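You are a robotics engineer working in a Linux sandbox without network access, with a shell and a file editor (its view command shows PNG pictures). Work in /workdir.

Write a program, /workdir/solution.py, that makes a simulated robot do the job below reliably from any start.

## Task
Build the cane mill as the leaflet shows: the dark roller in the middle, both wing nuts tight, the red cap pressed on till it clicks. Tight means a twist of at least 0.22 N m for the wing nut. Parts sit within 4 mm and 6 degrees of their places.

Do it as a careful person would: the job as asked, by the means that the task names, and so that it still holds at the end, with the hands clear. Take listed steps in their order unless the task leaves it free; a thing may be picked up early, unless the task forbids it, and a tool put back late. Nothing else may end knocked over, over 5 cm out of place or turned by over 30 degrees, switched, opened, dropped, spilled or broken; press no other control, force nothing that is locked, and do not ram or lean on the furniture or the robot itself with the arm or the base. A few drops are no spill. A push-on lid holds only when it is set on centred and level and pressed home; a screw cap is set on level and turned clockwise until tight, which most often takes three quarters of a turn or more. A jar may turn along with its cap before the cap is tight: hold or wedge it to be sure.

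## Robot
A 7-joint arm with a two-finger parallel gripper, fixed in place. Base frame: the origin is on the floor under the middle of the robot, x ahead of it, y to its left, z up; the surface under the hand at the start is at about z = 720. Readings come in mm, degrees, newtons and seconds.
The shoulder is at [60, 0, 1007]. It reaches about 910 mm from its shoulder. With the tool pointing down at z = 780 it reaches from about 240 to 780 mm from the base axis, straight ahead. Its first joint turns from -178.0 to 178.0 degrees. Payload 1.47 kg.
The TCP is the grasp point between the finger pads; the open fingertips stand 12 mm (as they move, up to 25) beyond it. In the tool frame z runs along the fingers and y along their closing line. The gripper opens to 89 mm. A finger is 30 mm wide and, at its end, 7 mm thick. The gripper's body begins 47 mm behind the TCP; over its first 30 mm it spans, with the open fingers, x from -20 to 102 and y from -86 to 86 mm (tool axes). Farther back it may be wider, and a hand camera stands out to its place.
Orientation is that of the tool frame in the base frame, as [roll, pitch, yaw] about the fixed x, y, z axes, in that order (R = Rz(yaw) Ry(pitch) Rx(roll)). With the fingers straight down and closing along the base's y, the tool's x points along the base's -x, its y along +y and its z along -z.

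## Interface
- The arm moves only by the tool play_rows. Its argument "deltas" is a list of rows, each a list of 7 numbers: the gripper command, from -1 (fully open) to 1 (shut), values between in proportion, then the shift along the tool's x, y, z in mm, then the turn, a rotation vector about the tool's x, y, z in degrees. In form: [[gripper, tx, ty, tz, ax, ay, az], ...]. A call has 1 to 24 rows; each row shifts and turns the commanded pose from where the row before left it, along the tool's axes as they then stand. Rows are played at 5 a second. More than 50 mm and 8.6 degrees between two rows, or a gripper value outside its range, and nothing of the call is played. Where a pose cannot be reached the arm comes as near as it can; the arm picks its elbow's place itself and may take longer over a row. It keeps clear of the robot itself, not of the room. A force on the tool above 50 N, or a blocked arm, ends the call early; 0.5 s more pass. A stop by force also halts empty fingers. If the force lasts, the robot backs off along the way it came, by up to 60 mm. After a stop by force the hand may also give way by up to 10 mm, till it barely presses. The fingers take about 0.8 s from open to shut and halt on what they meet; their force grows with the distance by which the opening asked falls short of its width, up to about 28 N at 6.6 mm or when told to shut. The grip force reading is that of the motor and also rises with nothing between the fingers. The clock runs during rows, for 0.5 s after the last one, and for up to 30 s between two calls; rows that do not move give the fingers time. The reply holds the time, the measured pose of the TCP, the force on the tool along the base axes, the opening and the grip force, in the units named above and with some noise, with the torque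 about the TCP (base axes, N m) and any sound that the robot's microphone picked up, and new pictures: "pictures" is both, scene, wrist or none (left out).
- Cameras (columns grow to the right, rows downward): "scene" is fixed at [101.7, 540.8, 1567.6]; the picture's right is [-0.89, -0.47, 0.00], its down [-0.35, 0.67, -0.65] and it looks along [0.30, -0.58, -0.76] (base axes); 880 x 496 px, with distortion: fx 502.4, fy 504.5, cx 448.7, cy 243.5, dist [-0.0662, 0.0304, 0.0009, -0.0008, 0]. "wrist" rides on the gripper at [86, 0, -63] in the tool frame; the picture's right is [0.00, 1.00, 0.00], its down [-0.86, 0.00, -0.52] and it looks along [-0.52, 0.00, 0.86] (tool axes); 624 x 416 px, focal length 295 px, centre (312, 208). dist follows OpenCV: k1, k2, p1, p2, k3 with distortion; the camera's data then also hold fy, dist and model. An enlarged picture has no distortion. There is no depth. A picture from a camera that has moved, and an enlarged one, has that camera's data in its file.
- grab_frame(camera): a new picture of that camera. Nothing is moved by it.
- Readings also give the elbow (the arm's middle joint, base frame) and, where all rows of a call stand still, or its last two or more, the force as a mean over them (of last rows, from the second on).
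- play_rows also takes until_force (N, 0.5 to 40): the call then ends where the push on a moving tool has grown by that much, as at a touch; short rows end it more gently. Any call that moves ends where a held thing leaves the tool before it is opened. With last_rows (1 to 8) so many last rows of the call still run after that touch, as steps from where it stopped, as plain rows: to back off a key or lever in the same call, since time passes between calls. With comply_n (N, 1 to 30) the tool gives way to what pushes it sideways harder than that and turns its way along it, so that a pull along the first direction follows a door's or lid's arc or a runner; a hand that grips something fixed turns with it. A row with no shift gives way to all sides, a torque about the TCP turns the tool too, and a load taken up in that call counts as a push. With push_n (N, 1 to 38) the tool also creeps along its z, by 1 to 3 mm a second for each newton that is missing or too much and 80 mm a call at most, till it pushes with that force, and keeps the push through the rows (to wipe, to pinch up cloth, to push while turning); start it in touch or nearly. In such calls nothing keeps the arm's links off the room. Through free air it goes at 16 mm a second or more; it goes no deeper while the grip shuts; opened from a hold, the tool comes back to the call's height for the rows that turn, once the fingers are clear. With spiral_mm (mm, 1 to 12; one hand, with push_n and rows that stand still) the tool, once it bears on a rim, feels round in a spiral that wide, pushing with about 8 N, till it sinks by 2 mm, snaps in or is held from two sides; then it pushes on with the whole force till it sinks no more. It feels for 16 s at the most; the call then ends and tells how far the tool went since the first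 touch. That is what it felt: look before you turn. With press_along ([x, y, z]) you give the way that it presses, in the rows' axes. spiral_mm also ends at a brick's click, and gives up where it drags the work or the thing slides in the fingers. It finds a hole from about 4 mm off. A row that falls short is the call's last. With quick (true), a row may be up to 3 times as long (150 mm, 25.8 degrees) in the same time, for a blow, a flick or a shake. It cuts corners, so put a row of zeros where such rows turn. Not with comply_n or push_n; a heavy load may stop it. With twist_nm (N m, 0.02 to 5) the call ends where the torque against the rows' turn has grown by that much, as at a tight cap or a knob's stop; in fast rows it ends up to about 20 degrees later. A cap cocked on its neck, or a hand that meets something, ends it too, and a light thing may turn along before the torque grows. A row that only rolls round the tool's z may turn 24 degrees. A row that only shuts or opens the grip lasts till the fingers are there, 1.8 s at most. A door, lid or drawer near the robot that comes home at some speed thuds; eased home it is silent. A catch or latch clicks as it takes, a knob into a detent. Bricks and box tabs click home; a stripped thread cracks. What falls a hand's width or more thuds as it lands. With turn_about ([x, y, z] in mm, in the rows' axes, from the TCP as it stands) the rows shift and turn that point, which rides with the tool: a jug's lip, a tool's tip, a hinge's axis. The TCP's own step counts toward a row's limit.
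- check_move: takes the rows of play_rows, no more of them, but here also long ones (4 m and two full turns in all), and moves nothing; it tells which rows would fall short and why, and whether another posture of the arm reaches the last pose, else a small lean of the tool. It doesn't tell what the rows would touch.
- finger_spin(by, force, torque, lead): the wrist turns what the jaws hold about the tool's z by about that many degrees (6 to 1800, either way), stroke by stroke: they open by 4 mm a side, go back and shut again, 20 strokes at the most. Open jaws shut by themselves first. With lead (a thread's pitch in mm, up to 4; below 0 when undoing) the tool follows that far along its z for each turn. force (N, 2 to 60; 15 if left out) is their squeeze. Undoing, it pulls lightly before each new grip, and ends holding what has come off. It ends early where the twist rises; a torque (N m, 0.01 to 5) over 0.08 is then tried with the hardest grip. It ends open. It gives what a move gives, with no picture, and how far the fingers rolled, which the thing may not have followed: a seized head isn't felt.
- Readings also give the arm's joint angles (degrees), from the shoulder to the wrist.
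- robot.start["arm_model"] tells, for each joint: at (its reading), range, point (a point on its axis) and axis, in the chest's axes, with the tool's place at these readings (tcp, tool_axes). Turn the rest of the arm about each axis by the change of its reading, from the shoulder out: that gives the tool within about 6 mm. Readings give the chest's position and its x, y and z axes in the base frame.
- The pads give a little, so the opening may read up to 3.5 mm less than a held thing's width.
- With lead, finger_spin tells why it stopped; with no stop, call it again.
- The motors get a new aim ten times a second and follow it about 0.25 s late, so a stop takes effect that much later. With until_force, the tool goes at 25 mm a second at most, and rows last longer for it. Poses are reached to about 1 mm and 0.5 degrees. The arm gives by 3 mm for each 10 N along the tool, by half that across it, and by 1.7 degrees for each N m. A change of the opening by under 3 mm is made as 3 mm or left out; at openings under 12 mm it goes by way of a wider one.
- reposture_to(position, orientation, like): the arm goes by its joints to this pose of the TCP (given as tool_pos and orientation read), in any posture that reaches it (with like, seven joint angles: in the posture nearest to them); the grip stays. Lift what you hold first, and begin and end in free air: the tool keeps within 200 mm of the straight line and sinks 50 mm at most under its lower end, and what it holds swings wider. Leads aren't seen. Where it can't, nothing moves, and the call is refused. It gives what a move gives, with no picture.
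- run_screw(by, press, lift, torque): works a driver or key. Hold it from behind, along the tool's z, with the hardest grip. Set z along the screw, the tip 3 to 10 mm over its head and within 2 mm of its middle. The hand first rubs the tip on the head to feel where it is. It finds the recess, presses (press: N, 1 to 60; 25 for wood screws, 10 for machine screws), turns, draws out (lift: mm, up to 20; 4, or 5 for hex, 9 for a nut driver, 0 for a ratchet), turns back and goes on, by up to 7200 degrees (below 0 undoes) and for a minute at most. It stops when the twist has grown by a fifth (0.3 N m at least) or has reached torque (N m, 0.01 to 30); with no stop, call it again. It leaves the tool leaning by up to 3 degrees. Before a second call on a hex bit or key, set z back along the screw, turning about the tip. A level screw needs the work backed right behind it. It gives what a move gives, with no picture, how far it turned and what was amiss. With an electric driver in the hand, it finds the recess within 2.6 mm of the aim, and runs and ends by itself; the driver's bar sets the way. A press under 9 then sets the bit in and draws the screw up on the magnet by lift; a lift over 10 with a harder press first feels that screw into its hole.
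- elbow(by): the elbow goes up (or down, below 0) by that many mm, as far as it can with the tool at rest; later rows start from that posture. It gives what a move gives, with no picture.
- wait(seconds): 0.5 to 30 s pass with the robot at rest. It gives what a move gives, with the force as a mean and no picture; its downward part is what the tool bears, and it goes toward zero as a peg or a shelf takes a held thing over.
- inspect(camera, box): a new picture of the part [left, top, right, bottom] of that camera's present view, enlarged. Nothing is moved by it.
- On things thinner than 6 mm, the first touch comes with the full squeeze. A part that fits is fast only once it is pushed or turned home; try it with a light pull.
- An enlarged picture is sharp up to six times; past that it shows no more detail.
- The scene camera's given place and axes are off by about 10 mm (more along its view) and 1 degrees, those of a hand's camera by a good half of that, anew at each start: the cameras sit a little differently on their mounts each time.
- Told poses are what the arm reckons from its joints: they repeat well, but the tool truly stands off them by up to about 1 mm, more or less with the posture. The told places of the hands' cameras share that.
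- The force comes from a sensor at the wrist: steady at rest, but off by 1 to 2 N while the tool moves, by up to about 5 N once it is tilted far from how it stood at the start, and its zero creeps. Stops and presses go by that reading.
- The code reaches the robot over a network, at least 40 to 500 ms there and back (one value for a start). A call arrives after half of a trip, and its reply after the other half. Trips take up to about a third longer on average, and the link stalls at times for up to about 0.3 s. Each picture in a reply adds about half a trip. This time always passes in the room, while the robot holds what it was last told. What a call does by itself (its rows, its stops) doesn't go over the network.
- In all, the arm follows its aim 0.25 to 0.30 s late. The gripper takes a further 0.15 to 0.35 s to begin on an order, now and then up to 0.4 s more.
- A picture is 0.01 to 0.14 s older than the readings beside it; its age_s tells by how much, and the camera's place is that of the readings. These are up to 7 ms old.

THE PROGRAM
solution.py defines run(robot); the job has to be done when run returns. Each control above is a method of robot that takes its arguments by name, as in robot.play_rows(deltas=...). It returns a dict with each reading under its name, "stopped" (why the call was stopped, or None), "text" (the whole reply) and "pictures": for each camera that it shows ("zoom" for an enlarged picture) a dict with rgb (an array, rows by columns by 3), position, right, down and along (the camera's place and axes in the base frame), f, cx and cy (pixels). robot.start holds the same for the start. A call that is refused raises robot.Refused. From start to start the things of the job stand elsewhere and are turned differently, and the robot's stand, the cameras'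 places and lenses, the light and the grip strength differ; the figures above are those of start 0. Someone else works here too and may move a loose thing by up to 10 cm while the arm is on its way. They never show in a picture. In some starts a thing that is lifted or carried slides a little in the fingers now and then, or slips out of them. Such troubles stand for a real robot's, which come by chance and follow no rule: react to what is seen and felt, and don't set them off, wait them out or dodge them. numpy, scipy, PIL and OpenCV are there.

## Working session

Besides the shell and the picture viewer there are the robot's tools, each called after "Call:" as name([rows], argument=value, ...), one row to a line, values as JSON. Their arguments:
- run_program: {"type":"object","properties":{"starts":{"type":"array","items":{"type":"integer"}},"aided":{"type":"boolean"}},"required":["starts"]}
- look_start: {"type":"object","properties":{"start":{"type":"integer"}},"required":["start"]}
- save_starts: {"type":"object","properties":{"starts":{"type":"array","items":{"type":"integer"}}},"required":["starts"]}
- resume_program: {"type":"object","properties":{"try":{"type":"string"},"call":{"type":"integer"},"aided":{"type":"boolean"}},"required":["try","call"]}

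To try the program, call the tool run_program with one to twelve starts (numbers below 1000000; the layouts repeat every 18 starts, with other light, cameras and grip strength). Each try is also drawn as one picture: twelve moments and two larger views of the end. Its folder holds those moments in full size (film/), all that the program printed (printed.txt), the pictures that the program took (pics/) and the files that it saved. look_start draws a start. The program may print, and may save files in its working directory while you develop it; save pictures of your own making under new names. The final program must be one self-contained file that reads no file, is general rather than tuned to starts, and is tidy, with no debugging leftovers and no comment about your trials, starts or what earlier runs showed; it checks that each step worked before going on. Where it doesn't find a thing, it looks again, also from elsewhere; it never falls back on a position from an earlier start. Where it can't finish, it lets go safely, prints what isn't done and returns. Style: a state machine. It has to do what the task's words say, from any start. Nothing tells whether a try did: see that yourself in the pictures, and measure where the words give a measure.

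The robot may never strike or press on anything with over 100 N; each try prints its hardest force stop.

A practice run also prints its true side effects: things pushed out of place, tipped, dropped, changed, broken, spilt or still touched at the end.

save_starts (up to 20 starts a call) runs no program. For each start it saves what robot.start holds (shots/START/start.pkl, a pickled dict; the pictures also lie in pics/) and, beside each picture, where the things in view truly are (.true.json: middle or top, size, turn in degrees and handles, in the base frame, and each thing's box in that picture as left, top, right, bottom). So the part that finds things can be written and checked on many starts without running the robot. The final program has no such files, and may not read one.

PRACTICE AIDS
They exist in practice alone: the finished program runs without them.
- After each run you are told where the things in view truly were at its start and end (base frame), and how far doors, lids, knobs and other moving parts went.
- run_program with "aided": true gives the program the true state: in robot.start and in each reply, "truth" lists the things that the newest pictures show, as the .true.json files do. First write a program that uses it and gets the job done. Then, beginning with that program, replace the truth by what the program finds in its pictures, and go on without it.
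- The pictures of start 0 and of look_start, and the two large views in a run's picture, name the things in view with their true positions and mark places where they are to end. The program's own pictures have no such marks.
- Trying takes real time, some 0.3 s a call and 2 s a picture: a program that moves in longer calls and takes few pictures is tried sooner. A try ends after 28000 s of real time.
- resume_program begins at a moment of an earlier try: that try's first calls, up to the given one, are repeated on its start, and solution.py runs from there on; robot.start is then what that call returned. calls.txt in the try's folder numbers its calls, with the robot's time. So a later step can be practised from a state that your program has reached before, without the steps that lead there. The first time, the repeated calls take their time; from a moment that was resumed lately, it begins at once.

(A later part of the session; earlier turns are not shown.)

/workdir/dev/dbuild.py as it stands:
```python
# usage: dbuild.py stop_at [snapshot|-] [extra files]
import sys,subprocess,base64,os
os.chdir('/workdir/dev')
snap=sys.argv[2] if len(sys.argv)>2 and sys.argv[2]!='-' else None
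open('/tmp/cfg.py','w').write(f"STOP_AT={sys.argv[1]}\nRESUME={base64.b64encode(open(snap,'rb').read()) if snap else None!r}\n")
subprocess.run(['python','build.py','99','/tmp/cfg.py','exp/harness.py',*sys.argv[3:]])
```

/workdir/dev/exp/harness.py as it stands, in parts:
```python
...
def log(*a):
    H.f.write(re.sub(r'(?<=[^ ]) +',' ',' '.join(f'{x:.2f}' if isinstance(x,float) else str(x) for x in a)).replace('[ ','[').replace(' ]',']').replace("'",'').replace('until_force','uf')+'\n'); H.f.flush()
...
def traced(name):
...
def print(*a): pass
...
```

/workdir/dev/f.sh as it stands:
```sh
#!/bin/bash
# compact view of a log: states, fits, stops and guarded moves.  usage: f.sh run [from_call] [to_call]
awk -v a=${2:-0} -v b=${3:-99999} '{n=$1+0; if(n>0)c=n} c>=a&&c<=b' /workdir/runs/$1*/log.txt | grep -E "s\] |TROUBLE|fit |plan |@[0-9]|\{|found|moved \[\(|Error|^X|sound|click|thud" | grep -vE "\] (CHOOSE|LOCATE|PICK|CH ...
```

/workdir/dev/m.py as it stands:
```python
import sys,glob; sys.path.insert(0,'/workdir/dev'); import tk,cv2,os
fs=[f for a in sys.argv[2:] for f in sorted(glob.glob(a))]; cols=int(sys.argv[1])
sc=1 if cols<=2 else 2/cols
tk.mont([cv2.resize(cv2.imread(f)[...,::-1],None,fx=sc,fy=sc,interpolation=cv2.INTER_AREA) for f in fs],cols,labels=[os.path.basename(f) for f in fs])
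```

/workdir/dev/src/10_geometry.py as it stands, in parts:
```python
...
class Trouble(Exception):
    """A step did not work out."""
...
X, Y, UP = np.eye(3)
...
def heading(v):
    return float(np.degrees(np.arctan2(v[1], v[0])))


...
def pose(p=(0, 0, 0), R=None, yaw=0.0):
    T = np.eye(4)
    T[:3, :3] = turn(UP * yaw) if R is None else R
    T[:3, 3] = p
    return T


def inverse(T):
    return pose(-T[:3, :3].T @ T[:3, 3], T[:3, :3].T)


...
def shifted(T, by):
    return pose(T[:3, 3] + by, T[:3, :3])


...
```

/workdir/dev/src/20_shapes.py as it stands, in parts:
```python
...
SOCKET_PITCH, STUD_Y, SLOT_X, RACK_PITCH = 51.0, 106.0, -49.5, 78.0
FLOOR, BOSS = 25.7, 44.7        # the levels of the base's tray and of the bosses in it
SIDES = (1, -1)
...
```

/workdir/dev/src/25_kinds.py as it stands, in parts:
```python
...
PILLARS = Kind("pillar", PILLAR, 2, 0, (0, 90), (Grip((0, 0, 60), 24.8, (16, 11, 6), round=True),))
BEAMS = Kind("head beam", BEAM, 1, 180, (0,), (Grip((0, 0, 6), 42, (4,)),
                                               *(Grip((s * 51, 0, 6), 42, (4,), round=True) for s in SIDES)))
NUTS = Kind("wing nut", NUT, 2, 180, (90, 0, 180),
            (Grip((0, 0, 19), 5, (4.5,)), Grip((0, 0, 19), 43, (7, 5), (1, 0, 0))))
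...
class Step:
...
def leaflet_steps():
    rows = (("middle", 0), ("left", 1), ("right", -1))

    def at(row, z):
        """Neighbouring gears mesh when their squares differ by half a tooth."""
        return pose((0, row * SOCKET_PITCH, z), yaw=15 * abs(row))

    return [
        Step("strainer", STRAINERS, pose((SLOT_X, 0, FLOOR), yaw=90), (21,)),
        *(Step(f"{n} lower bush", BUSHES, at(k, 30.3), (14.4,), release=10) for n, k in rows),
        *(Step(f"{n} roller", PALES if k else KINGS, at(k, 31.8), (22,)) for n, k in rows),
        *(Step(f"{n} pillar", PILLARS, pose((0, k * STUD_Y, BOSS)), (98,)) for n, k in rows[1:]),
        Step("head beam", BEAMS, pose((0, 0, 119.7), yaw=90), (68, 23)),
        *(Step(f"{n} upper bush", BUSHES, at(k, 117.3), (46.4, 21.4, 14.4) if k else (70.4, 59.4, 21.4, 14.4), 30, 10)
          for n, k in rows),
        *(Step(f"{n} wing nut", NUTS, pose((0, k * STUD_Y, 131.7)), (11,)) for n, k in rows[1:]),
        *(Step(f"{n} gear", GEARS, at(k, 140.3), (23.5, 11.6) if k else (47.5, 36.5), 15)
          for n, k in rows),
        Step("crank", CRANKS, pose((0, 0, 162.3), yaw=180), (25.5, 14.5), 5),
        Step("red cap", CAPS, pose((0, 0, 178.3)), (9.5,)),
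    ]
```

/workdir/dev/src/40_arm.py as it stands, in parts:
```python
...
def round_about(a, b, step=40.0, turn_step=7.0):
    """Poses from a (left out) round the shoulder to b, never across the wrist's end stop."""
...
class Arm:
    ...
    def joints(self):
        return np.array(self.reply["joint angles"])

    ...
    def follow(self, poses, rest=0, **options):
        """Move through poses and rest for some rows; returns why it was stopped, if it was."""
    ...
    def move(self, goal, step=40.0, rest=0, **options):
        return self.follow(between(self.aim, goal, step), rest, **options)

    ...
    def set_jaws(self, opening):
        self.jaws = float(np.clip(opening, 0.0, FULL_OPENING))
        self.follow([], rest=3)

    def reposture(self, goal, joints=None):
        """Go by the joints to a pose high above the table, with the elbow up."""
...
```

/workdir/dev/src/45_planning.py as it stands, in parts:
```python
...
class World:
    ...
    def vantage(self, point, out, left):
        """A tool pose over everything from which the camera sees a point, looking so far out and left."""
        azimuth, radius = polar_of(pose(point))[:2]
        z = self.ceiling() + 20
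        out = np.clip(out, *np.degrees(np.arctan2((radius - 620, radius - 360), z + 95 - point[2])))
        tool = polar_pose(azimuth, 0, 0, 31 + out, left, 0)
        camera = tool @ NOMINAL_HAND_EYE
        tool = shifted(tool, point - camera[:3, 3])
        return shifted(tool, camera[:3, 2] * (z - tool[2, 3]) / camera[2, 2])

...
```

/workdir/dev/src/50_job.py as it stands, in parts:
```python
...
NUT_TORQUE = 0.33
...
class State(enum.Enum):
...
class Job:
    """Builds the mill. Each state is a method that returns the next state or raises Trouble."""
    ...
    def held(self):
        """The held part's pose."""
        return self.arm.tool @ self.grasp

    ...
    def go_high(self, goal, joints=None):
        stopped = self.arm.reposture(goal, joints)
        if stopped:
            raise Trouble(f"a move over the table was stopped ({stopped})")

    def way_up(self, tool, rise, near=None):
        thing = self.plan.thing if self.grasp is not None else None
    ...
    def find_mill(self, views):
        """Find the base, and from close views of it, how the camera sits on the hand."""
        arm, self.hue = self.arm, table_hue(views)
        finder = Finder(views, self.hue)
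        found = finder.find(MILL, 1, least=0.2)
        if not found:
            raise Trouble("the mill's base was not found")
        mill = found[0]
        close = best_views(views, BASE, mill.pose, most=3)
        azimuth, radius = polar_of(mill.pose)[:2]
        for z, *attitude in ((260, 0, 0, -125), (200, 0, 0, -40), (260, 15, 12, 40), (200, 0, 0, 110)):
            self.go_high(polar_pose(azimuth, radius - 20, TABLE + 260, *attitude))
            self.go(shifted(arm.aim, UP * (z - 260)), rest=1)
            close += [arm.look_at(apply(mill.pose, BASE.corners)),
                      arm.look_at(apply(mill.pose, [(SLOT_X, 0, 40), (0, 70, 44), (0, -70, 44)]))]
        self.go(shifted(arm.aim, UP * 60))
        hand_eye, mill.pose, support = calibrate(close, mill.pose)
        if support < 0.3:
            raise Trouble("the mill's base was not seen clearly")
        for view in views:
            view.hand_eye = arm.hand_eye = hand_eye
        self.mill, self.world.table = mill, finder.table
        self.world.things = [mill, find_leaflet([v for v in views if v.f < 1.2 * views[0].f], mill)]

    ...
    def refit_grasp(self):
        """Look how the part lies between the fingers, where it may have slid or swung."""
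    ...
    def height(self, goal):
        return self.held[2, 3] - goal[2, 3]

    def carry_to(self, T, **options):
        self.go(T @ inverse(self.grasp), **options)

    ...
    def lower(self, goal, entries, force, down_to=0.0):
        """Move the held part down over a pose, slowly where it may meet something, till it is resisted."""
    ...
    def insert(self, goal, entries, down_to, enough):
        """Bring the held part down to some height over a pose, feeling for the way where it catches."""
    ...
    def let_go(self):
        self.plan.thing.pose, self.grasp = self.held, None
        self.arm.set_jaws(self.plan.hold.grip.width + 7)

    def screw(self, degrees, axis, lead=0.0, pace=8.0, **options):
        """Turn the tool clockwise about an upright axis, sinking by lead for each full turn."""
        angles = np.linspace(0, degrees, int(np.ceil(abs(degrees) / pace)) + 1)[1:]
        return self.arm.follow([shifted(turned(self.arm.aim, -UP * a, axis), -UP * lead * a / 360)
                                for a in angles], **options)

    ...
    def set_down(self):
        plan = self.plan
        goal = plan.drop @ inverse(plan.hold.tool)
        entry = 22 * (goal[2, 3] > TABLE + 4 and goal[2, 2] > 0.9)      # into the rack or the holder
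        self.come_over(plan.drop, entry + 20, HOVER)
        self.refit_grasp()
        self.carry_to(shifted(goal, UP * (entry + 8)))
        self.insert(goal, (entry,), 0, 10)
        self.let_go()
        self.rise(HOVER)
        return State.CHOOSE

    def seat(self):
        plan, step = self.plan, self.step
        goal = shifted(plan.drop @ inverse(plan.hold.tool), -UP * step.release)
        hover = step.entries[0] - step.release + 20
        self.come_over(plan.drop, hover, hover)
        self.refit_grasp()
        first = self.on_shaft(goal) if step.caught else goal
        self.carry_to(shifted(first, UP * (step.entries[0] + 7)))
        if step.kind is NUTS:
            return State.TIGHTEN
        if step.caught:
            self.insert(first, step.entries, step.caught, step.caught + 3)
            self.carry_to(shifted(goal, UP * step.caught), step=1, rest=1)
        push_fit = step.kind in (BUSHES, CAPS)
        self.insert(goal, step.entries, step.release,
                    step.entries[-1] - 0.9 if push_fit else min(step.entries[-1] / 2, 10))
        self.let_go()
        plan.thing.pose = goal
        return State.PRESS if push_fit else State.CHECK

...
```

View /tmp/a.png

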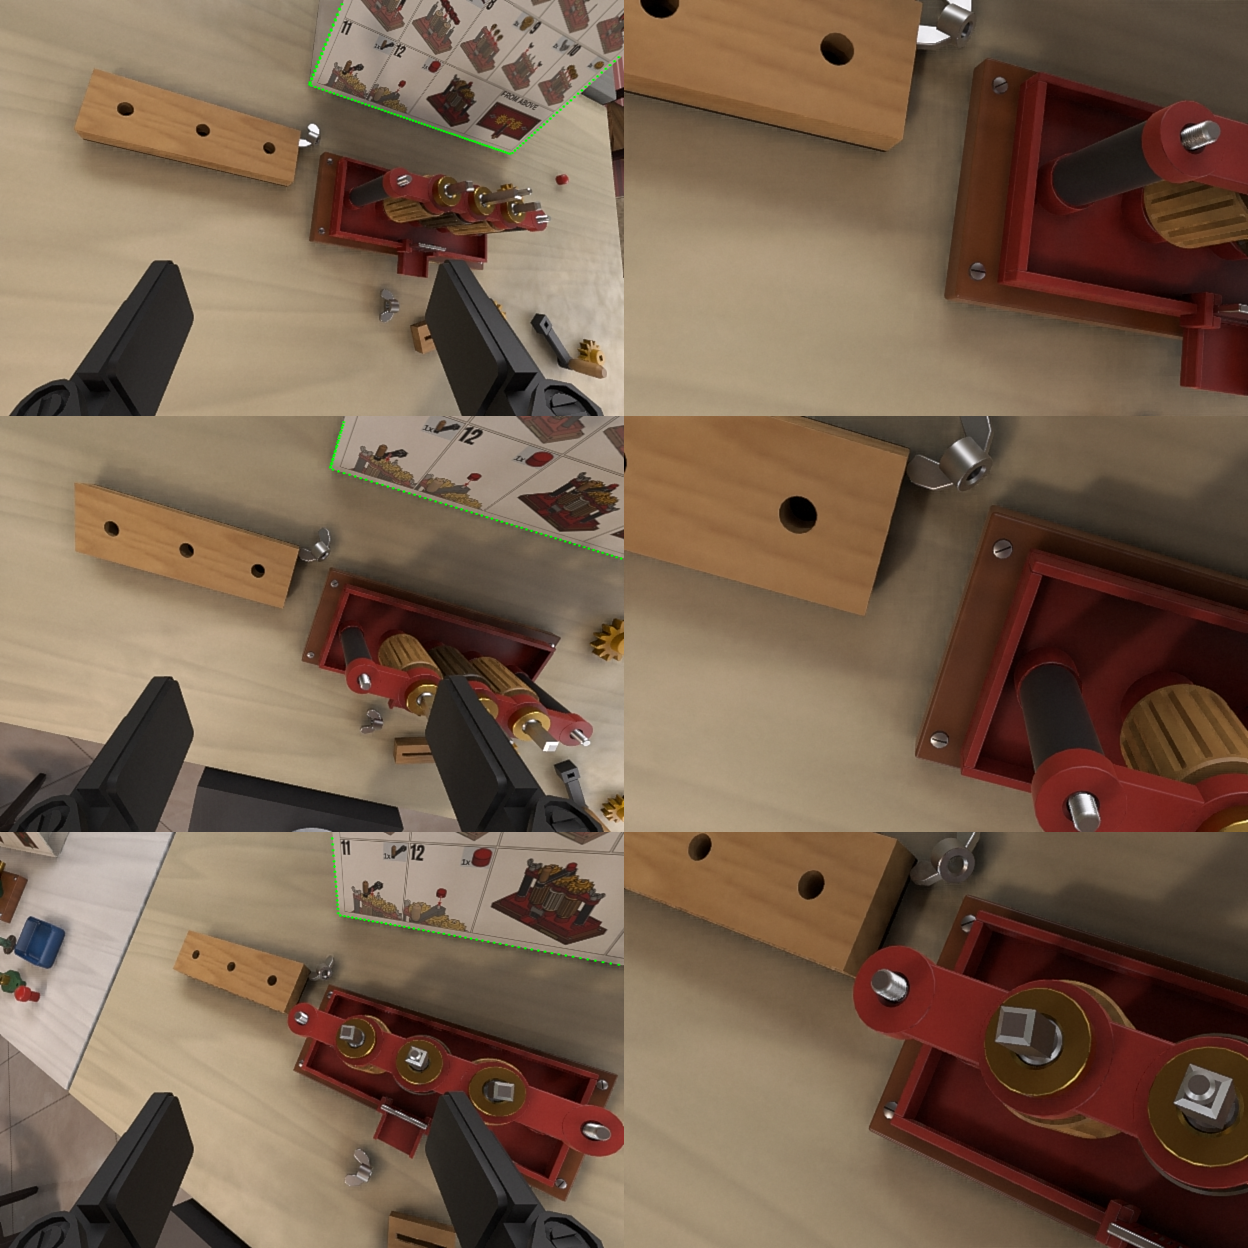

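```bash
cd /workdir/dev; cp -r src /tmp/src_v4; python - <<'EOF'
import re
def sub(f,a,b,n=1):
    s=open(f).read(); assert a in s,(f,a); open(f,'w').write(s.replace(a,b) if n==0 else s.replace(a,b,n))
sub('src/20_shapes.py','25.7, 44.7','25.7, 44.2')
k='src/25_kinds.py'
sub(k,'at(k, 30.3)','at(k, 30.4)'); sub(k,'at(k, 31.8)','at(k, 32.3)'); sub(k,'(0, 0, 119.7)','(0, 0, 119.2)'); sub(k,'at(k, 117.3)','at(k, 117.5)')
sub(k,'STUD_Y, 131.7)), (11,)','STUD_Y, 131.2)), (11.5,)'); sub(k,'at(k, 140.3)','at(k, 140.5)'); sub(k,'162.3','162.5'); sub(k,'178.3','178.5')
j='src/50_job.py'
sub(j,'if support < 0.3:\n            raise Trouble("the mill','if support < 0.55:\n            raise Trouble("the mill')
sub(j,'step.entries[-1] - 0.9 if push_fit','step.entries[-1] + 0.2 if push_fit')
sub(j,'''        stopped = self.arm.reposture(goal, joints)
''','''        try:
            stopped = self.arm.reposture(goal, joints)
        except Trouble:
            stopped = self.arm.follow(round_about(self.arm.aim, goal), rest=2)
''')
sub('src/45_planning.py','radius - 360), z + 95','radius - 400), z + 95')
sub(j,"self.insert(goal, (entry,), 0, 10)","self.insert(goal, (entry,), 0 if entry else 1.2, 10)")
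EOF
cat > exp/e2.py <<'EOF'
def tighten(self):
    arm, plan, step = self.arm, self.plan, self.step
    goal = plan.drop @ inverse(plan.hold.tool)
    axis = goal[:3, 3]; second=self.step.name.startswith('right')
    def rep(l): log('X',l,'h %.2f'%self.height(goal),'xy',self.held[:2,3]-axis[:2],'q7',arm.joints[6],'F',np.array(arm.reply.get('mean force',arm.force)),'M',np.array(arm.reply['wrist_torque'])*100,'w',arm.opening)
    self.screw(-155 - arm.joints[6], axis)
    goal = pose(axis, yaw=heading(self.held[:3, 0]))
    self.carry_to(shifted(goal, UP * (step.entries[0] + 7)))
    self.lower(goal, step.entries, 4); rep('touch')
    if not second: arm.move(shifted(arm.aim, -UP * 2.5), rest=3); rep('push')
    for _ in range(4):
        if second: self.screw(77, axis, 0, twist_nm=0.1, push_n=4)
        else: self.screw(77, axis, 1.25, twist_nm=0.1, rest=3)
        rep('start')
    arm.aim=arm.tool
    arm.move(shifted(arm.aim,UP*3),step=1,rest=3); rep('pull')
    arm.move(shifted(arm.aim,-UP*3),step=1,rest=3); rep('back')
    self.refit_grasp(); rep('refit')
    for stroke in range(24):
        arm.set_jaws(54)
        self.screw(-180, axis, pace=20)
        arm.set_jaws(0); rep('shut')
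        if stroke % 4 == 0:
            self.refit_grasp(); rep('refit')
        st=self.screw(180, axis, 1.25 if not second else 2.5, pace=12, twist_nm=0.1, rest=3); rep('stroke')
        if st: break
    for _ in range(14):
        self.screw(3, axis, 0, pace=3, rest=3); rep('tight')
        if abs(arm.reply["wrist_torque"][2]) > NUT_TORQUE:
            break
    self.refit_grasp(); rep('end')
    self.let_go()
    plan.thing.pose = pose(axis, yaw=heading(plan.thing.pose[:3, 0]))
    return State.CHECK
Job.tighten=tighten; traced('tighten')
_ls=leaflet_steps
def leaflet_steps(): return [s for s in _ls() if s.kind in (PILLARS,BEAMS,NUTS)]
EOF
python dbuild.py 99 - exp/e2.py
```

```text
1971 lines
```

Call:
run_program(starts=[21,28])

```text
start 21: the program ran to its end; ended at 637 s after 354 calls; force stops 0; side effects: trio beam is still touched; picture: runs/024_start21/film.png
truly, at the start (base frame, mm): pale roller middle [293.0, 340.0, 786.0], turned 21.0 degrees; brass bush middle [459.0, 323.0, 731.0], turned 87.0 degrees; brass bush middle [651.0, -9.0, 731.0], turned 167.0 degrees; brass bush middle [473.0, 400.0, 731.0], turned 71.0 degrees; black pillar middle [657.0, -461.0, 757.0], turned -123.0 degrees; brass bush middle [658.0, 249.0, 731.0], turned -31.0 degrees; brass bush middle [386.0, 46.0, 731.0], turned -56.0 degrees; brass bush middle [343.0, 144.0, 731.0], turned 67.0 degrees; dark king roller middle [442.0, 138.0, 798.0], turned 144.0 degrees; red head beam middle [387.0, -360.0, 726.0], turned -81.0 degrees; yellow gear middle [545.0, -301.0, 731.0], turned 146.0 degrees; yellow gear middle [654.0, -262.0, 731.0], turned 5.0 degrees; black pillar middle [290.0, -268.0, 757.0], turned -165.0 degrees; yellow gear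 middle [361.0, -192.0, 731.0], turned 88.0 degrees; mill crank middle [283.0, -135.0, 751.0], turned 105.0 degrees; juice strainer middle [362.0, -97.0, 744.0], turned -77.0 degrees
truly, at the end (base frame, mm): pale roller middle [293.0, 340.0, 786.0], turned 21.0 degrees; brass bush middle [459.0, 323.0, 731.0], turned 87.0 degrees; brass bush middle [651.0, -9.0, 731.0], turned 167.0 degrees; brass bush middle [473.0, 400.0, 731.0], turned 71.0 degrees; black pillar middle [531.0, -186.0, 801.0], turned -108.0 degrees; brass bush middle [386.0, 46.0, 731.0], turned -56.0 degrees; brass bush middle [343.0, 144.0, 731.0], turned 67.0 degrees; dark king roller middle [442.0, 138.0, 798.0], turned 144.0 degrees; red head beam middle [531.0, -80.0, 845.0], turned -90.0 degrees; yellow gear middle [545.0, -301.0, 731.0], turned 146.0 degrees; yellow gear middle [654.0, -262.0, 731.0], turned 5.0 degrees; yellow gear middle [361.0, -192.0, 731.0], turned 88.0 degrees; mill crank middle [283.0, -135.0, 751.0], turned 105.0 degrees; juice strainer middle [362.0, -97.0, 744.0], turned -77.0 degrees; pale roller middle [345.0, 252.0, 786.0], turned -163.0 degrees; wing nut middle [426.0, -109.0, 729.0], turned -89.0 degrees
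ENDED SystemError('the fingers met something on their way to the wing nut')
built 4 calls 354 real 1100s cpu 128s

start 28: the program ran to its end; ended at 689 s after 405 calls; force stops 0; side effects: none; picture: runs/024_start28/film.png
truly, at the start (base frame, mm): pale roller middle [336.0, 527.0, 786.0], turned 45.0 degrees; brass bush middle [343.0, 265.0, 731.0], turned -77.0 degrees; brass bush middle [608.0, 135.0, 731.0], turned -111.0 degrees; brass bush middle [416.0, 355.0, 731.0], turned -136.0 degrees; black pillar middle [303.0, -107.0, 757.0], turned 118.0 degrees; brass bush middle [233.0, 362.0, 731.0], turned -123.0 degrees; brass bush middle [304.0, 112.0, 731.0], turned 28.0 degrees; brass bush middle [405.0, 284.0, 731.0], turned -32.0 degrees; dark king roller middle [387.0, 93.0, 798.0], turned 25.0 degrees; red head beam middle [350.0, -258.0, 726.0], turned 173.0 degrees; yellow gear middle [542.0, -195.0, 731.0], turned -42.0 degrees; yellow gear middle [311.0, -415.0, 731.0], turned 105.0 degrees; black pillar middle [649.0, -272.0, 757.0], turned -109.0 degrees; yellow gear middle [386.0, -48.0, 731.0], turned 95.0 degrees; mill crank middle [461.0, -389.0, 751.0], turned -87.0 degrees; juice strainer middle [298.0, -7.0, 744.0], turned -65.0 degrees
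truly, at the end (base frame, mm): pale roller middle [336.0, 527.0, 786.0], turned 45.0 degrees; brass bush middle [343.0, 265.0, 731.0], turned -77.0 degrees; brass bush middle [608.0, 135.0, 731.0], turned -111.0 degrees; brass bush middle [416.0, 355.0, 731.0], turned -136.0 degrees; black pillar middle [481.0, 126.0, 801.0], turned 149.0 degrees; brass bush middle [233.0, 362.0, 731.0], turned -123.0 degrees; brass bush middle [304.0, 112.0, 731.0], turned 28.0 degrees; brass bush middle [405.0, 284.0, 731.0], turned -32.0 degrees; dark king roller middle [387.0, 93.0, 798.0], turned 25.0 degrees; red head beam middle [481.0, 21.0, 845.0], turned -90.0 degrees; yellow gear middle [542.0, -195.0, 731.0], turned -42.0 degrees; yellow gear middle [311.0, -415.0, 731.0], turned 105.0 degrees; black pillar middle [480.0, -87.0, 801.0], turned -90.0 degrees; yellow gear middle [386.0, -48.0, 731.0], turned 95.0 degrees; mill crank middle [461.0, -389.0, 751.0], turned -87.0 degrees; juice strainer middle [298.0, -7.0, 744.0], turned -65.0 degrees
ENDED SystemError('the wing nut cannot be taken')
built 4 calls 405 real 1274s cpu 221s
```

```bash
cd /workdir/dev; for r in 024_start21 024_start28; do echo == $r; W=210 ./f.sh $r 120 | grep -v "fit wing_nut s 0.[789]" | cut -c1-210 | head -70; done
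```

```text
== 024_start21
  122 fit pillar s 0.92 d(tool) [0.4 -0. -0.4]
  plan head beam [387.9 -358.4 726.]@0 build=True g0 hc0.0 c0.1 lean 0/0 spin 33/80 to [530. -79.1 865.]
  129 fit head_beam s 0.83 d(tool) [-0.1 0.4 -0.1]
  129 fit head_beam s 0.84 d(tool) [0.1 0.1 -0.]
134 [362s] SEAT head beam
  137 fit head_beam s 0.75 d(tool) [-0.1 -0. -0.1]
  139 24r z78 {uf: 5} -> part [0.1 0.5 118.8] yaw 90.3 tilt 0.1 F [-0.3 0.1 -2.2] Mz 0.00 w 42.00 @24: touch
  143 fit head_beam s 0.82 d(tool) [-0.4 -0.3 -0.3]
  plan wing nut [425.9 -107.4 729.3]@90 build=False g1 hc2.0 c3.8 lean 0/0 spin -16/-0 to [383.3 -359.1 746.]
  153 7r z45 {uf: 8} -> at [419.1 -108.4 781.8] F [-1. 0.1 0.8] Mz -0.01 w 58.30 @3: touch
153 TROUBLE in pick: the fingers met something on their way to the wing nut
153 [417s] RECOVER left wing nut
154 [420s] SEARCH left wing nut
  found [wing nut [425.5 -107.8 729.3]@90] missing []
  plan wing nut [436.6 265.4 729.3]@90 build=False g1 hc2.8 c6.3 lean 10/10 spin -71/-0 to [381.1 -356.6 747.7]
175 [472s] SET_DOWN left wing nut
  180 5r z7 {uf: 5} -> part [-133. -294.6 10.9] yaw -138.0 tilt 90.1 e[0.7 -0.5 0.4] F [-0. 0. -0.5] Mz 0.01 w 43.70 
  plan wing nut [388.7 -364.6 730.9]@90 build=False g1 hc4.1 c9.6 lean 57/33 spin 0/-3 to [400.4 -376.7 749.7]
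  189 fit wing_nut s 0.64 d(tool) [-0.4 -4.3 -1.1]
194 [520s] SET_DOWN left wing nut
195 reposture_to REFUSED it found no way there; nothing moved
  200 5r z6 {uf: 5} -> part [-141.6 -285.1 1.5] yaw -135.0 tilt 0.2 e[0.3 0.1 0.4] F [-0.3 0.5 0.9] Mz -0.03 w 42.70 
  plan wing nut [388.2 -364.1 733.7]@0 build=True g0 hc0.0 c0.4 lean 0/0 spin 87/3 to [530.1 26.9 890.4]
  209 fit wing_nut s 0.48 d(tool) [-2.5 -0.2 -0.6]
  209 fit wing_nut s 0.52 d(tool) [0.1 0. -0.]
214 [566s] SEAT left wing nut
218 [578s] TIGHTEN left wing nut
  221 10r z21 {uf: 4} -> part [0.2 105.1 139.5] yaw -20.5 tilt 0.1 F [-0.1 0.1 0.] Mz -0.01 w 4.80 @5: touch
X touch h 8.30 xy [0.2 -0.9] q7 -153.90 F [-0.1 0.1 0.] M [-1. 0. -1.] w 4.80
X push h 8.30 xy [0.3 -0.8] q7 -153.80 F [-3.7 -1.1 4.2] M [-2. 7. 0.] w 4.80
  223 13r z0 {twist_nm: 0.1} -> part [-0.4 104.9 139.2] yaw -97.3 tilt 0.4 e[-0.2 -1.1 2.3] F [-3.6 -1. 3.8] Mz 0.03 w 5.30 
X start h 8.00 xy [-0.4 -1.1] q7 -77.30 F [-3.6 -1. 3.8] M [-5. 1. 3.] w 5.30
  224 13r z0 {twist_nm: 0.1} -> part [-0.8 105.3 139.] yaw -174.3 tilt 0.3 e[-0.7 -0.6 2.3] F [-3.4 -0.7 3.8] Mz 0.03 w 5.30 
X start h 7.80 xy [-0.8 -0.7] q7 -1.10 F [-3.4 -0.7 3.8] M [-3. 4. 3.] w 5.30
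  225 13r z0 {twist_nm: 0.1} -> part [-0.3 105.8 138.8] yaw 108.5 tilt 0.2 e[-0.1 -0.2 2.4] F [-3. -1.4 2.2] Mz 0.03 w 5.30 
X start h 7.60 xy [-0.3 -0.2] q7 75.30 F [-3. -1.4 2.2] M [1. 2. 3.] w 5.30
  226 13r z0 {twist_nm: 0.1} -> part [0.4 105.6 138.5] yaw 31.4 tilt 0.1 e[0.4 -0.4 2.4] F [-2.8 -1.7 2.3] Mz 0.02 w 5.30 
X start h 7.30 xy [0.4 -0.4] q7 152.40 F [-2.8 -1.7 2.3] M [-4. 2. 2.] w 5.30
X pull h 7.30 xy [0.3 -0.5] q7 152.30 F [-0.8 -2.2 -4.2] M [-4. -4. -2.] w 4.80
X back h 7.30 xy [0.3 -0.5] q7 152.30 F [-3.8 -2.5 1.1] M [-3. 5. -1.] w 4.80
X refit h 7.24 xy [0. -0.7] q7 152.30 F [-3.8 -2.5 1.1] M [-3. 5. -1.] w 4.80
X shut h 6.04 xy [1.2 -0.] q7 -26.60 F [0.6 -0.8 -0.7] M [-5. -6. -2.] w 4.80
  233 fit wing_nut s 0.64 d(tool) [0.2 -0.7 -1.]
X refit h 7.12 xy [1. -0.2] q7 -26.60 F [0.6 -0.8 -0.7] M [-5. -6. -2.] w 4.80
  234 18r z1 {twist_nm: 0.1} -> part [-1.2 104.7 137.7] yaw 31.3 tilt 0.6 e[-1.5 -0.7 -1.2] F [-2. -2.9 -0.3] Mz 0.03 w 4.80 
X stroke h 6.52 xy [-1.2 -1.3] q7 152.10 F [-2. -2.9 -0.3] M [-4. -6. 3.] w 4.80
X shut h 6.82 xy [1.1 0.1] q7 -27.20 F [0.9 -1.1 -0.6] M [-7. -8. 0.] w 4.80
  238 18r z1 {twist_nm: 0.1} -> part [-1.2 104.7 137.4] yaw 31.1 tilt 0.6 e[-1.4 -0.8 -0.9] F [-3.4 -2.7 -0.4] Mz 0.03 w 5.30 
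X stroke h 6.22 xy [-1.2 -1.3] q7 151.90 F [-3.4 -2.7 -0.4] M [-15. 8. 3.] w 5.30
X shut h 7.32 xy [0.8 -0.2] q7 -27.50 F [1. -0.8 -0.5] M [-10. -5. -2.] w 4.80
  242 18r z1 {twist_nm: 0.1} -> part [-1.2 104.5 137.8] yaw 31.1 tilt 0.7 e[-1.4 -0.9 0.2] F [-4.6 -2.9 1.5] Mz 0.02 w 4.80 
X stroke h 6.62 xy [-1.2 -1.5] q7 151.90 F [-4.6 -2.9 1.5] M [-18. 7. 2.] w 4.80
X shut h 6.92 xy [1.3 0.4] q7 -27.80 F [0.7 -0.8 -0.7] M [-5. -7. -1.] w 4.80
  246 18r z1 {twist_nm: 0.1} -> part [-1.4 104.4 137.3] yaw 31.1 tilt 0.7 e[-1.5 -1.2 0.3] F [-6.6 -4.5 -0.] Mz -0.02 w 4.80 
X stroke h 6.12 xy [-1.4 -1.6] q7 151.50 F [-6.6 -4.5 -0.] M [-2. -14. -2.] w 4.80
X shut h 6.62 xy [1.5 0.4] q7 -27.60 F [1.2 -1.2 -0.8] M [-11. -13. 0.] w 4.80
X refit h 6.71 xy [1.3 0.2] q7 -27.60 F [1.2 -1.2 -0.8] M [-11. -13. 0.] w 4.80
  251 18r z1 {twist_nm: 0.1} -> part [-1.6 104.5 137.5] yaw 31.1 tilt 0.7 e[-1.8 -1.2 1.] F [-6. -4.1 0.4] Mz 0.02 w 5.30 
X stroke h 6.31 xy [-1.6 -1.5] q7 151.50 F [-6. -4.1 0.4] M [-22. 3. 2.] w 5.30
X shut h 7.11 xy [1.2 0.2] q7 -27.50 F [1.3 -1.1 -0.9] M [-10. -7. -1.] w 4.80
  255 18r z1 {twist_nm: 0.1} -> part [-1.7 104.4 137.7] yaw 31.1 tilt 0.7 e[-1.9 -1.3 1.8] F [-7.6 -5.1 1.] Mz 0.00 w 4.80 
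X stroke h 6.51 xy [-1.7 -1.6] q7 151.30 F [-7.6 -5.1 1.] M [-19. 13. 0.] w 4.80
X shut h 6.71 xy [1.9 0.6] q7 -27.70 F [1.6 -1.3 -0.8] M [-11. -6. 2.] w 4.80
  259 18r z1 {twist_nm: 0.1} -> part [-2. 104.1 137.1] yaw 30.8 tilt 0.7 e[-2.2 -1.6 1.9] F [-9.5 -5.6 2.] Mz 0.02 w 5.30 
X stroke h 5.91 xy [-2. -1.9] q7 151.60 F [-9.5 -5.6 2.] M [-14. 11. 2.] w 5.30
X shut h 7.11 xy [2.4 1.] q7 -27.80 F [1.5 -1.4 -0.9] M [-6. -10. 0.] w 4.80
  263 18r z1 {twist_nm: 0.1} -> part [-2.7 103.8 137.8] yaw 31.0 tilt 0.7 e[-2.9 -1.8 3.2] F [-11.5 -7.8 2.4] Mz 0.01 w 4.80 
X stroke h 6.61 xy [-2.7 -2.2] q7 151.50 F [-11.5 -7.8 2.4] M [-6. 6. 1.] w 4.80
X shut h 6.51 xy [2.2 0.7] q7 -27.90 F [1.7 -1.7 -0.8] M [-6. -12. 0.] w 4.80
X refit h 6.21 xy [2.5 0.9] q7 -27.90 F [1.7 -1.7 -0.8] M [-6. -12. 0.] w 4.80
== 024_start28
  120 24r z78 {uf: 5} -> part [0.5 0.2 118.6] yaw -90.3 tilt 0.1 F [0. -0.1 -2.3] Mz 0.00 w 42.00 @24: touch
  124 fit head_beam s 0.80 d(tool) [0.4 0.3 -0.1]
  plan wing nut [230.8 102.1 729.3]@90 build=False g1 hc3.5 c6.4 lean 15/15 spin 0/-111 to [317.5 -240.5 748.6]
136 [387s] SET_DOWN left wing nut
  139 fit wing_nut s 0.55 d(tool) [-0. -0.6 1.2]
  141 5r z7 {uf: 5} -> part [-154.8 -242.3 11.2] yaw -22.1 tilt 89.9 e[0.1 0.6 0.7] F [0.2 -0.1 -0.1] Mz -0.01 w 43.60 
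  plan wing nut [320.2 -233.6 731.2]@90 build=False g1 hc4.1 c10.9 lean 57/33 spin -113/17 to [329. -249.5 749.7]
  154 3r z0 -> at [316.2 -249.5 748.7] F [-0.9 -0.1 2.2] Mz -0.01 w 12.40 @1: the held thing left the tool
155 TROUBLE in pick: the wing nut is not between the fingers
155 [433s] RECOVER left wing nut
156 [435s] SEARCH left wing nut
  found [wing nut [340.1 -233.3 729.3]@90] missing []
  plan wing nut [340.1 -233.3 729.3]@90 build=False g1 hc4.1 c12.9 lean 57/33 spin -124/17 to [343.8 -262.9 749.7]
  172 fit wing_nut s 0.55 d(tool) [0.6 0.3 0.4]
  172 fit wing_nut s 0.69 d(tool) [-0.3 0.3 -0.4]
177 [484s] SET_DOWN left wing nut
  182 5r z6 {uf: 5} -> part [-144.8 -267.3 1.9] yaw -150.0 tilt 0.2 e[-0.2 0.3 0.7] F [0.1 0. -0.2] Mz 0.01 w 42.80 
  plan wing nut [334.8 -247.3 734.]@0 build=True g0 hc0.0 c0.3 lean 0/0 spin -72/2 to [479.2 126.2 890.4]
  191 fit wing_nut s 0.48 d(tool) [-1.1 -0.2 -0.5]
  191 fit wing_nut s 0.48 d(tool) [-0.1 0.1 -0.]
196 [532s] SEAT left wing nut
200 [546s] TIGHTEN left wing nut
  203 10r z21 {uf: 4} -> part [0.9 106.4 141.2] yaw -8.6 tilt 0.2 F [-1.2 0. -0.2] Mz 0.00 w 4.80 @5: touch
X touch h 10.01 xy [0.9 0.4] q7 -154.00 F [-1.2 0. -0.2] M [0. 4. 0.] w 4.80
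X push h 9.71 xy [1.3 -0.] q7 -154.00 F [-0.6 0.6 1.8] M [-1. -4. -2.] w 4.80
  205 13r z0 {twist_nm: 0.1} -> part [0.4 106. 140.3] yaw -85.4 tilt 0.2 e[0.5 0.1 1.8] F [-0.1 0.1 0.1] Mz -0.02 w 4.80 
X start h 9.11 xy [0.4 0.] q7 -77.20 F [-0.1 0.1 0.1] M [-1. -3. -2.] w 4.80
  206 13r z0 {twist_nm: 0.1} -> part [0. 106.4 140.] yaw -162.5 tilt 0.2 e[0.2 0.4 1.7] F [-0.1 0.2 0.1] Mz -0.03 w 4.80 
X start h 8.81 xy [0. 0.4] q7 -0.80 F [-0.1 0.2 0.1] M [-3. -2. -3.] w 4.80
  207 13r z0 {twist_nm: 0.1} -> part [0.1 106.8 139.6] yaw 120.5 tilt 0.3 e[0.2 0.6 1.6] F [0.2 0.2 0.] Mz -0.01 w 4.80 
X start h 8.41 xy [0.1 0.8] q7 75.90 F [0.2 0.2 0.] M [-3. -1. -1.] w 4.80
  208 13r z0 {twist_nm: 0.1} -> part [0.5 106.7 139.4] yaw 43.4 tilt 0.1 e[0.6 0.7 1.7] F [0.3 0.1 -2.7] Mz -0.01 w 5.20 
X start h 8.21 xy [0.5 0.7] q7 153.80 F [0.3 0.1 -2.7] M [1. -4. -1.] w 5.20
X pull h 8.21 xy [0.5 0.7] q7 153.80 F [1.4 0.4 -8.1] M [2. -4. -1.] w 4.80
X back h 8.21 xy [0.5 0.6] q7 153.80 F [-0.9 -0.3 -3.8] M [1. -2. -1.] w 4.80
X refit h 7.93 xy [0.1 0.2] q7 153.80 F [-0.9 -0.3 -3.8] M [1. -2. -1.] w 4.80
X shut h 8.23 xy [-0.7 -0.7] q7 -26.80 F [-0.9 1. 0.2] M [0. -2. 2.] w 4.80
X refit h 6.03 xy [-0.5 -0.6] q7 -26.80 F [-0.9 1. 0.2] M [0. -2. 2.] w 4.80
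  216 18r z1 {twist_nm: 0.1} -> part [1.5 107.3 136.3] yaw 43.6 tilt 0.6 e[1.4 1.2 0.] F [3.2 4.3 0.1] Mz -0.01 w 5.20 
X stroke h 5.13 xy [1.5 1.3] q7 153.50 F [3.2 4.3 0.1] M [5. -1. -1.] w 5.20
X shut h 6.63 xy [-0. -0.1] q7 -27.00 F [-1. 1. 0.2] M [5. 1. 0.] w 4.80
  220 18r z1 {twist_nm: 0.1} -> part [1. 106.9 137.] yaw 43.7 tilt 0.5 e[1. 0.7 1.4] F [0.6 4.4 0.1] Mz 0.03 w 5.20 
X stroke h 5.83 xy [1. 0.9] q7 153.20 F [0.6 4.4 0.1] M [12. -8. 3.] w 5.20
X shut h 5.93 xy [-0.7 -0.8] q7 -26.80 F [-1.1 1.1 0.4] M [-1. 3. 0.] w 4.80
  224 18r z1 {twist_nm: 0.1} -> part [1.6 107.3 136.8] yaw 43.7 tilt 0.4 e[1.5 1.1 1.8] F [4.2 5.6 0.1] Mz 0.04 w 5.20 
X stroke h 5.63 xy [1.6 1.3] q7 153.20 F [4.2 5.6 0.1] M [14. -14. 4.] w 5.20
X shut h 6.23 xy [-0.6 -0.6] q7 -27.00 F [-1.4 1.5 0.3] M [-1. 1. 1.] w 4.80
  228 18r z1 {twist_nm: 0.1} -> part [1.5 107.4 136.9] yaw 43.5 tilt 0.4 e[1.4 1.2 2.5] F [3.9 5.3 0.1] Mz 0.04 w 5.20 
X stroke h 5.73 xy [1.5 1.4] q7 153.50 F [3.9 5.3 0.1] M [10. -11. 4.] w 5.20
X shut h 6.33 xy [-0.9 -1.1] q7 -27.00 F [-1.4 1.3 0.4] M [2. 2. 0.] w 4.80
X refit h 2.23 xy [-0.8 -1.] q7 -27.00 F [-1.4 1.3 0.4] M [2. 2. 0.] w 4.80
  233 18r z1 {twist_nm: 0.1} -> part [1.8 107.7 132.9] yaw 43.6 tilt 0.2 e[1.7 1.5 3.2] F [3.8 6.3 0.2] Mz 0.03 w 5.20 
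X stroke h 1.73 xy [1.8 1.7] q7 153.40 F [3.8 6.3 0.2] M [13. -10. 3.] w 5.20
X shut h 2.03 xy [-1.2 -1.1] q7 -27.00 F [-1.1 1.1 0.3] M [2. 3. 2.] w 4.80
  237 18r z1 {twist_nm: 0.1} -> part [2.2 107.9 132.5] yaw 43.6 tilt 0.2 e[2. 1.8 3.5] F [6.4 8.3 -0.] Mz 0.03 w 4.80 
X stroke h 1.33 xy [2.2 2.] q7 153.40 F [6.4 8.3 -0.] M [10. -5. 3.] w 4.80
X shut h 2.23 xy [-1.3 -1.2] q7 -27.00 F [-1.4 1.3 0.4] M [2. 4. 2.] w 4.80
  241 18r z1 {twist_nm: 0.1} -> part [2.2 107.9 132.8] yaw 44.0 tilt 0.1 e[2.1 1.7 4.4] F [7.3 9.9 0.1] Mz 0.04 w 5.20 
X stroke h 1.63 xy [2.2 1.9] q7 152.80 F [7.3 9.9 0.1] M [8. -7. 4.] w 5.20
X shut h 2.23 xy [-1.5 -1.2] q7 -27.20 F [-1.2 1.6 0.5] M [2. 8. 0.] w 4.80
  245 18r z1 {twist_nm: 0.1} -> part [2.4 107.9 132.5] yaw 43.6 tilt 0.1 e[2.3 1.6 4.7] F [8.2 10.2 0.1] Mz 0.03 w 5.20 
X stroke h 1.33 xy [2.4 1.9] q7 153.10 F [8.2 10.2 0.1] M [10. -9. 3.] w 5.20
X shut h 1.93 xy [-1.9 -2.8] q7 -27.40 F [-1.7 1.1 0.9] M [-2. 9. 3.] w 5.20
X refit h -1.84 xy [-2.1 -2.9] q7 -27.40 F [-1.7 1.1 0.9] M [-2. 9. 3.] w 5.20
  250 18r z1 {twist_nm: 0.1} -> part [3. 108.9 128.8] yaw 44.3 tilt 0.4 e[2.7 2.2 5.3] F [9.2 12.2 -0.7] Mz 0.03 w 4.80 
X stroke h -2.45 xy [3. 2.9] q7 152.60 F [9.2 12.2 -0.7] M [17. -17. 3.] w 4.80
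X shut h -2.34 xy [-2.2 -2.3] q7 -27.20 F [-1.6 1.4 0.5] M [4. 5. 2.] w 5.20
  254 18r z1 {twist_nm: 0.1} -> part [3.1 108.8 128.4] yaw 44.6 tilt 0.2 e[3. 2.3 5.6] F [9.5 13.2 -0.8] Mz 0.03 w 4.80 
X stroke h -2.85 xy [3.1 2.9] q7 152.50 F [9.5 13.2 -0.8] M [21. -19. 3.] w 4.80
X shut h -1.84 xy [-1.9 -3.3] q7 -27.50 F [-1.6 1.2 0.7] M [-3. 9. 6.] w 5.20
```

```bash
cd /workdir/runs; ls 024_start21/ov_*nut* 024_start28/ov_*nut* | xargs -n1 basename | tr '\n' ' '; python ../dev/m.py 4 '024_start21/ov_01[5-9]*nut*' '024_start21/ov_0209*nut*' '024_start21/ov_0217*nut*'  '024_start28/ov_01[3-9]*nut*'; sed -n '232,236p' 024_start21/calls.txt
```

```text
ov_0150_wing_nut.jpg ov_0170_wing_nut.jpg ov_0178_wing_nut.jpg ov_0189_wing_nut.jpg ov_0198_wing_nut.jpg ov_0209_wing_nut.jpg ov_0217_wing_nut.jpg ov_0229_wing_nut.jpg ov_0233_wing_nut.jpg ov_0250_wing_nut.jpg ov_0267_wing_nut.jpg ov_0280_wing_nut.jpg ov_0284_wing_nut.jpg ov_0291_wing_nut.jpg ov_0311_wing_nut.jpg ov_0331_wing_nut.jpg ov_0351_wing_nut.jpg ov_0131_wing_nut.jpg ov_0139_wing_nut.jpg ov_0150_wing_nut.jpg ov_0172_wing_nut.jpg ov_0180_wing_nut.jpg ov_0191_wing_nut.jpg ov_0199_wing_nut.jpg ov_0211_wing_nut.jpg ov_0215_wing_nut.jpg ov_0232_wing_nut.jpg ov_0249_wing_nut.jpg ov_0273_wing_nut.jpg ov_0277_wing_nut.jpg ov_0284_wing_nut.jpg ov_0292_wing_nut.jpg ov_0303_wing_nut.jpg 232 391.7 s inspect
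233 398.2 s play_rows
234 400.2 s play_rows
235 402.7 s play_rows
236 404.5 s play_rows
```

View /tmp/a.png

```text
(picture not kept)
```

```bash
cd /workdir/dev; cat > /workdir/solution.py <<'EOF'
import numpy as np
def run(robot):
    p=np.array(robot.start['tool_pos']); o=np.array(robot.start['orientation'])
    def t(label,row,n=2):
        nonlocal p,o
        for _ in range(n): robot.play_rows(deltas=[[-1,*row]]*24)
        r=robot.play_rows(deltas=[[-1,0,0,0,0,0,0]]*3)
        q=np.array(r['tool_pos']); oo=np.array(r['orientation'])
        print(label,'asked',np.round(np.array(row)*24*n,2).tolist(),'got',np.round(q-p,1).tolist(),np.round((oo-o+180)%360-180,1).tolist()); p,o=q,oo
    t('z.04',[0,0,.04,0,0,0]); t('z.06',[0,0,.06,0,0,0]); t('z.14',[0,0,.14,0,0,0]); t('z.26',[0,0,.26,0,0,0]); t('x.04',[.04,0,0,0,0,0]);t('x.14',[.14,0,0,0,0,0])
    t('rz.04',[0,0,0,0,0,.04]); t('rz.14',[0,0,0,0,0,.14]); t('rx.04',[0,0,0,.04,0,0]); t('z.04+rz',[0,0,.04,0,0,-2])
    t('z.14+rz12',[0,0,.14,0,0,-9],1)
EOF
```

```text
(no output)
```

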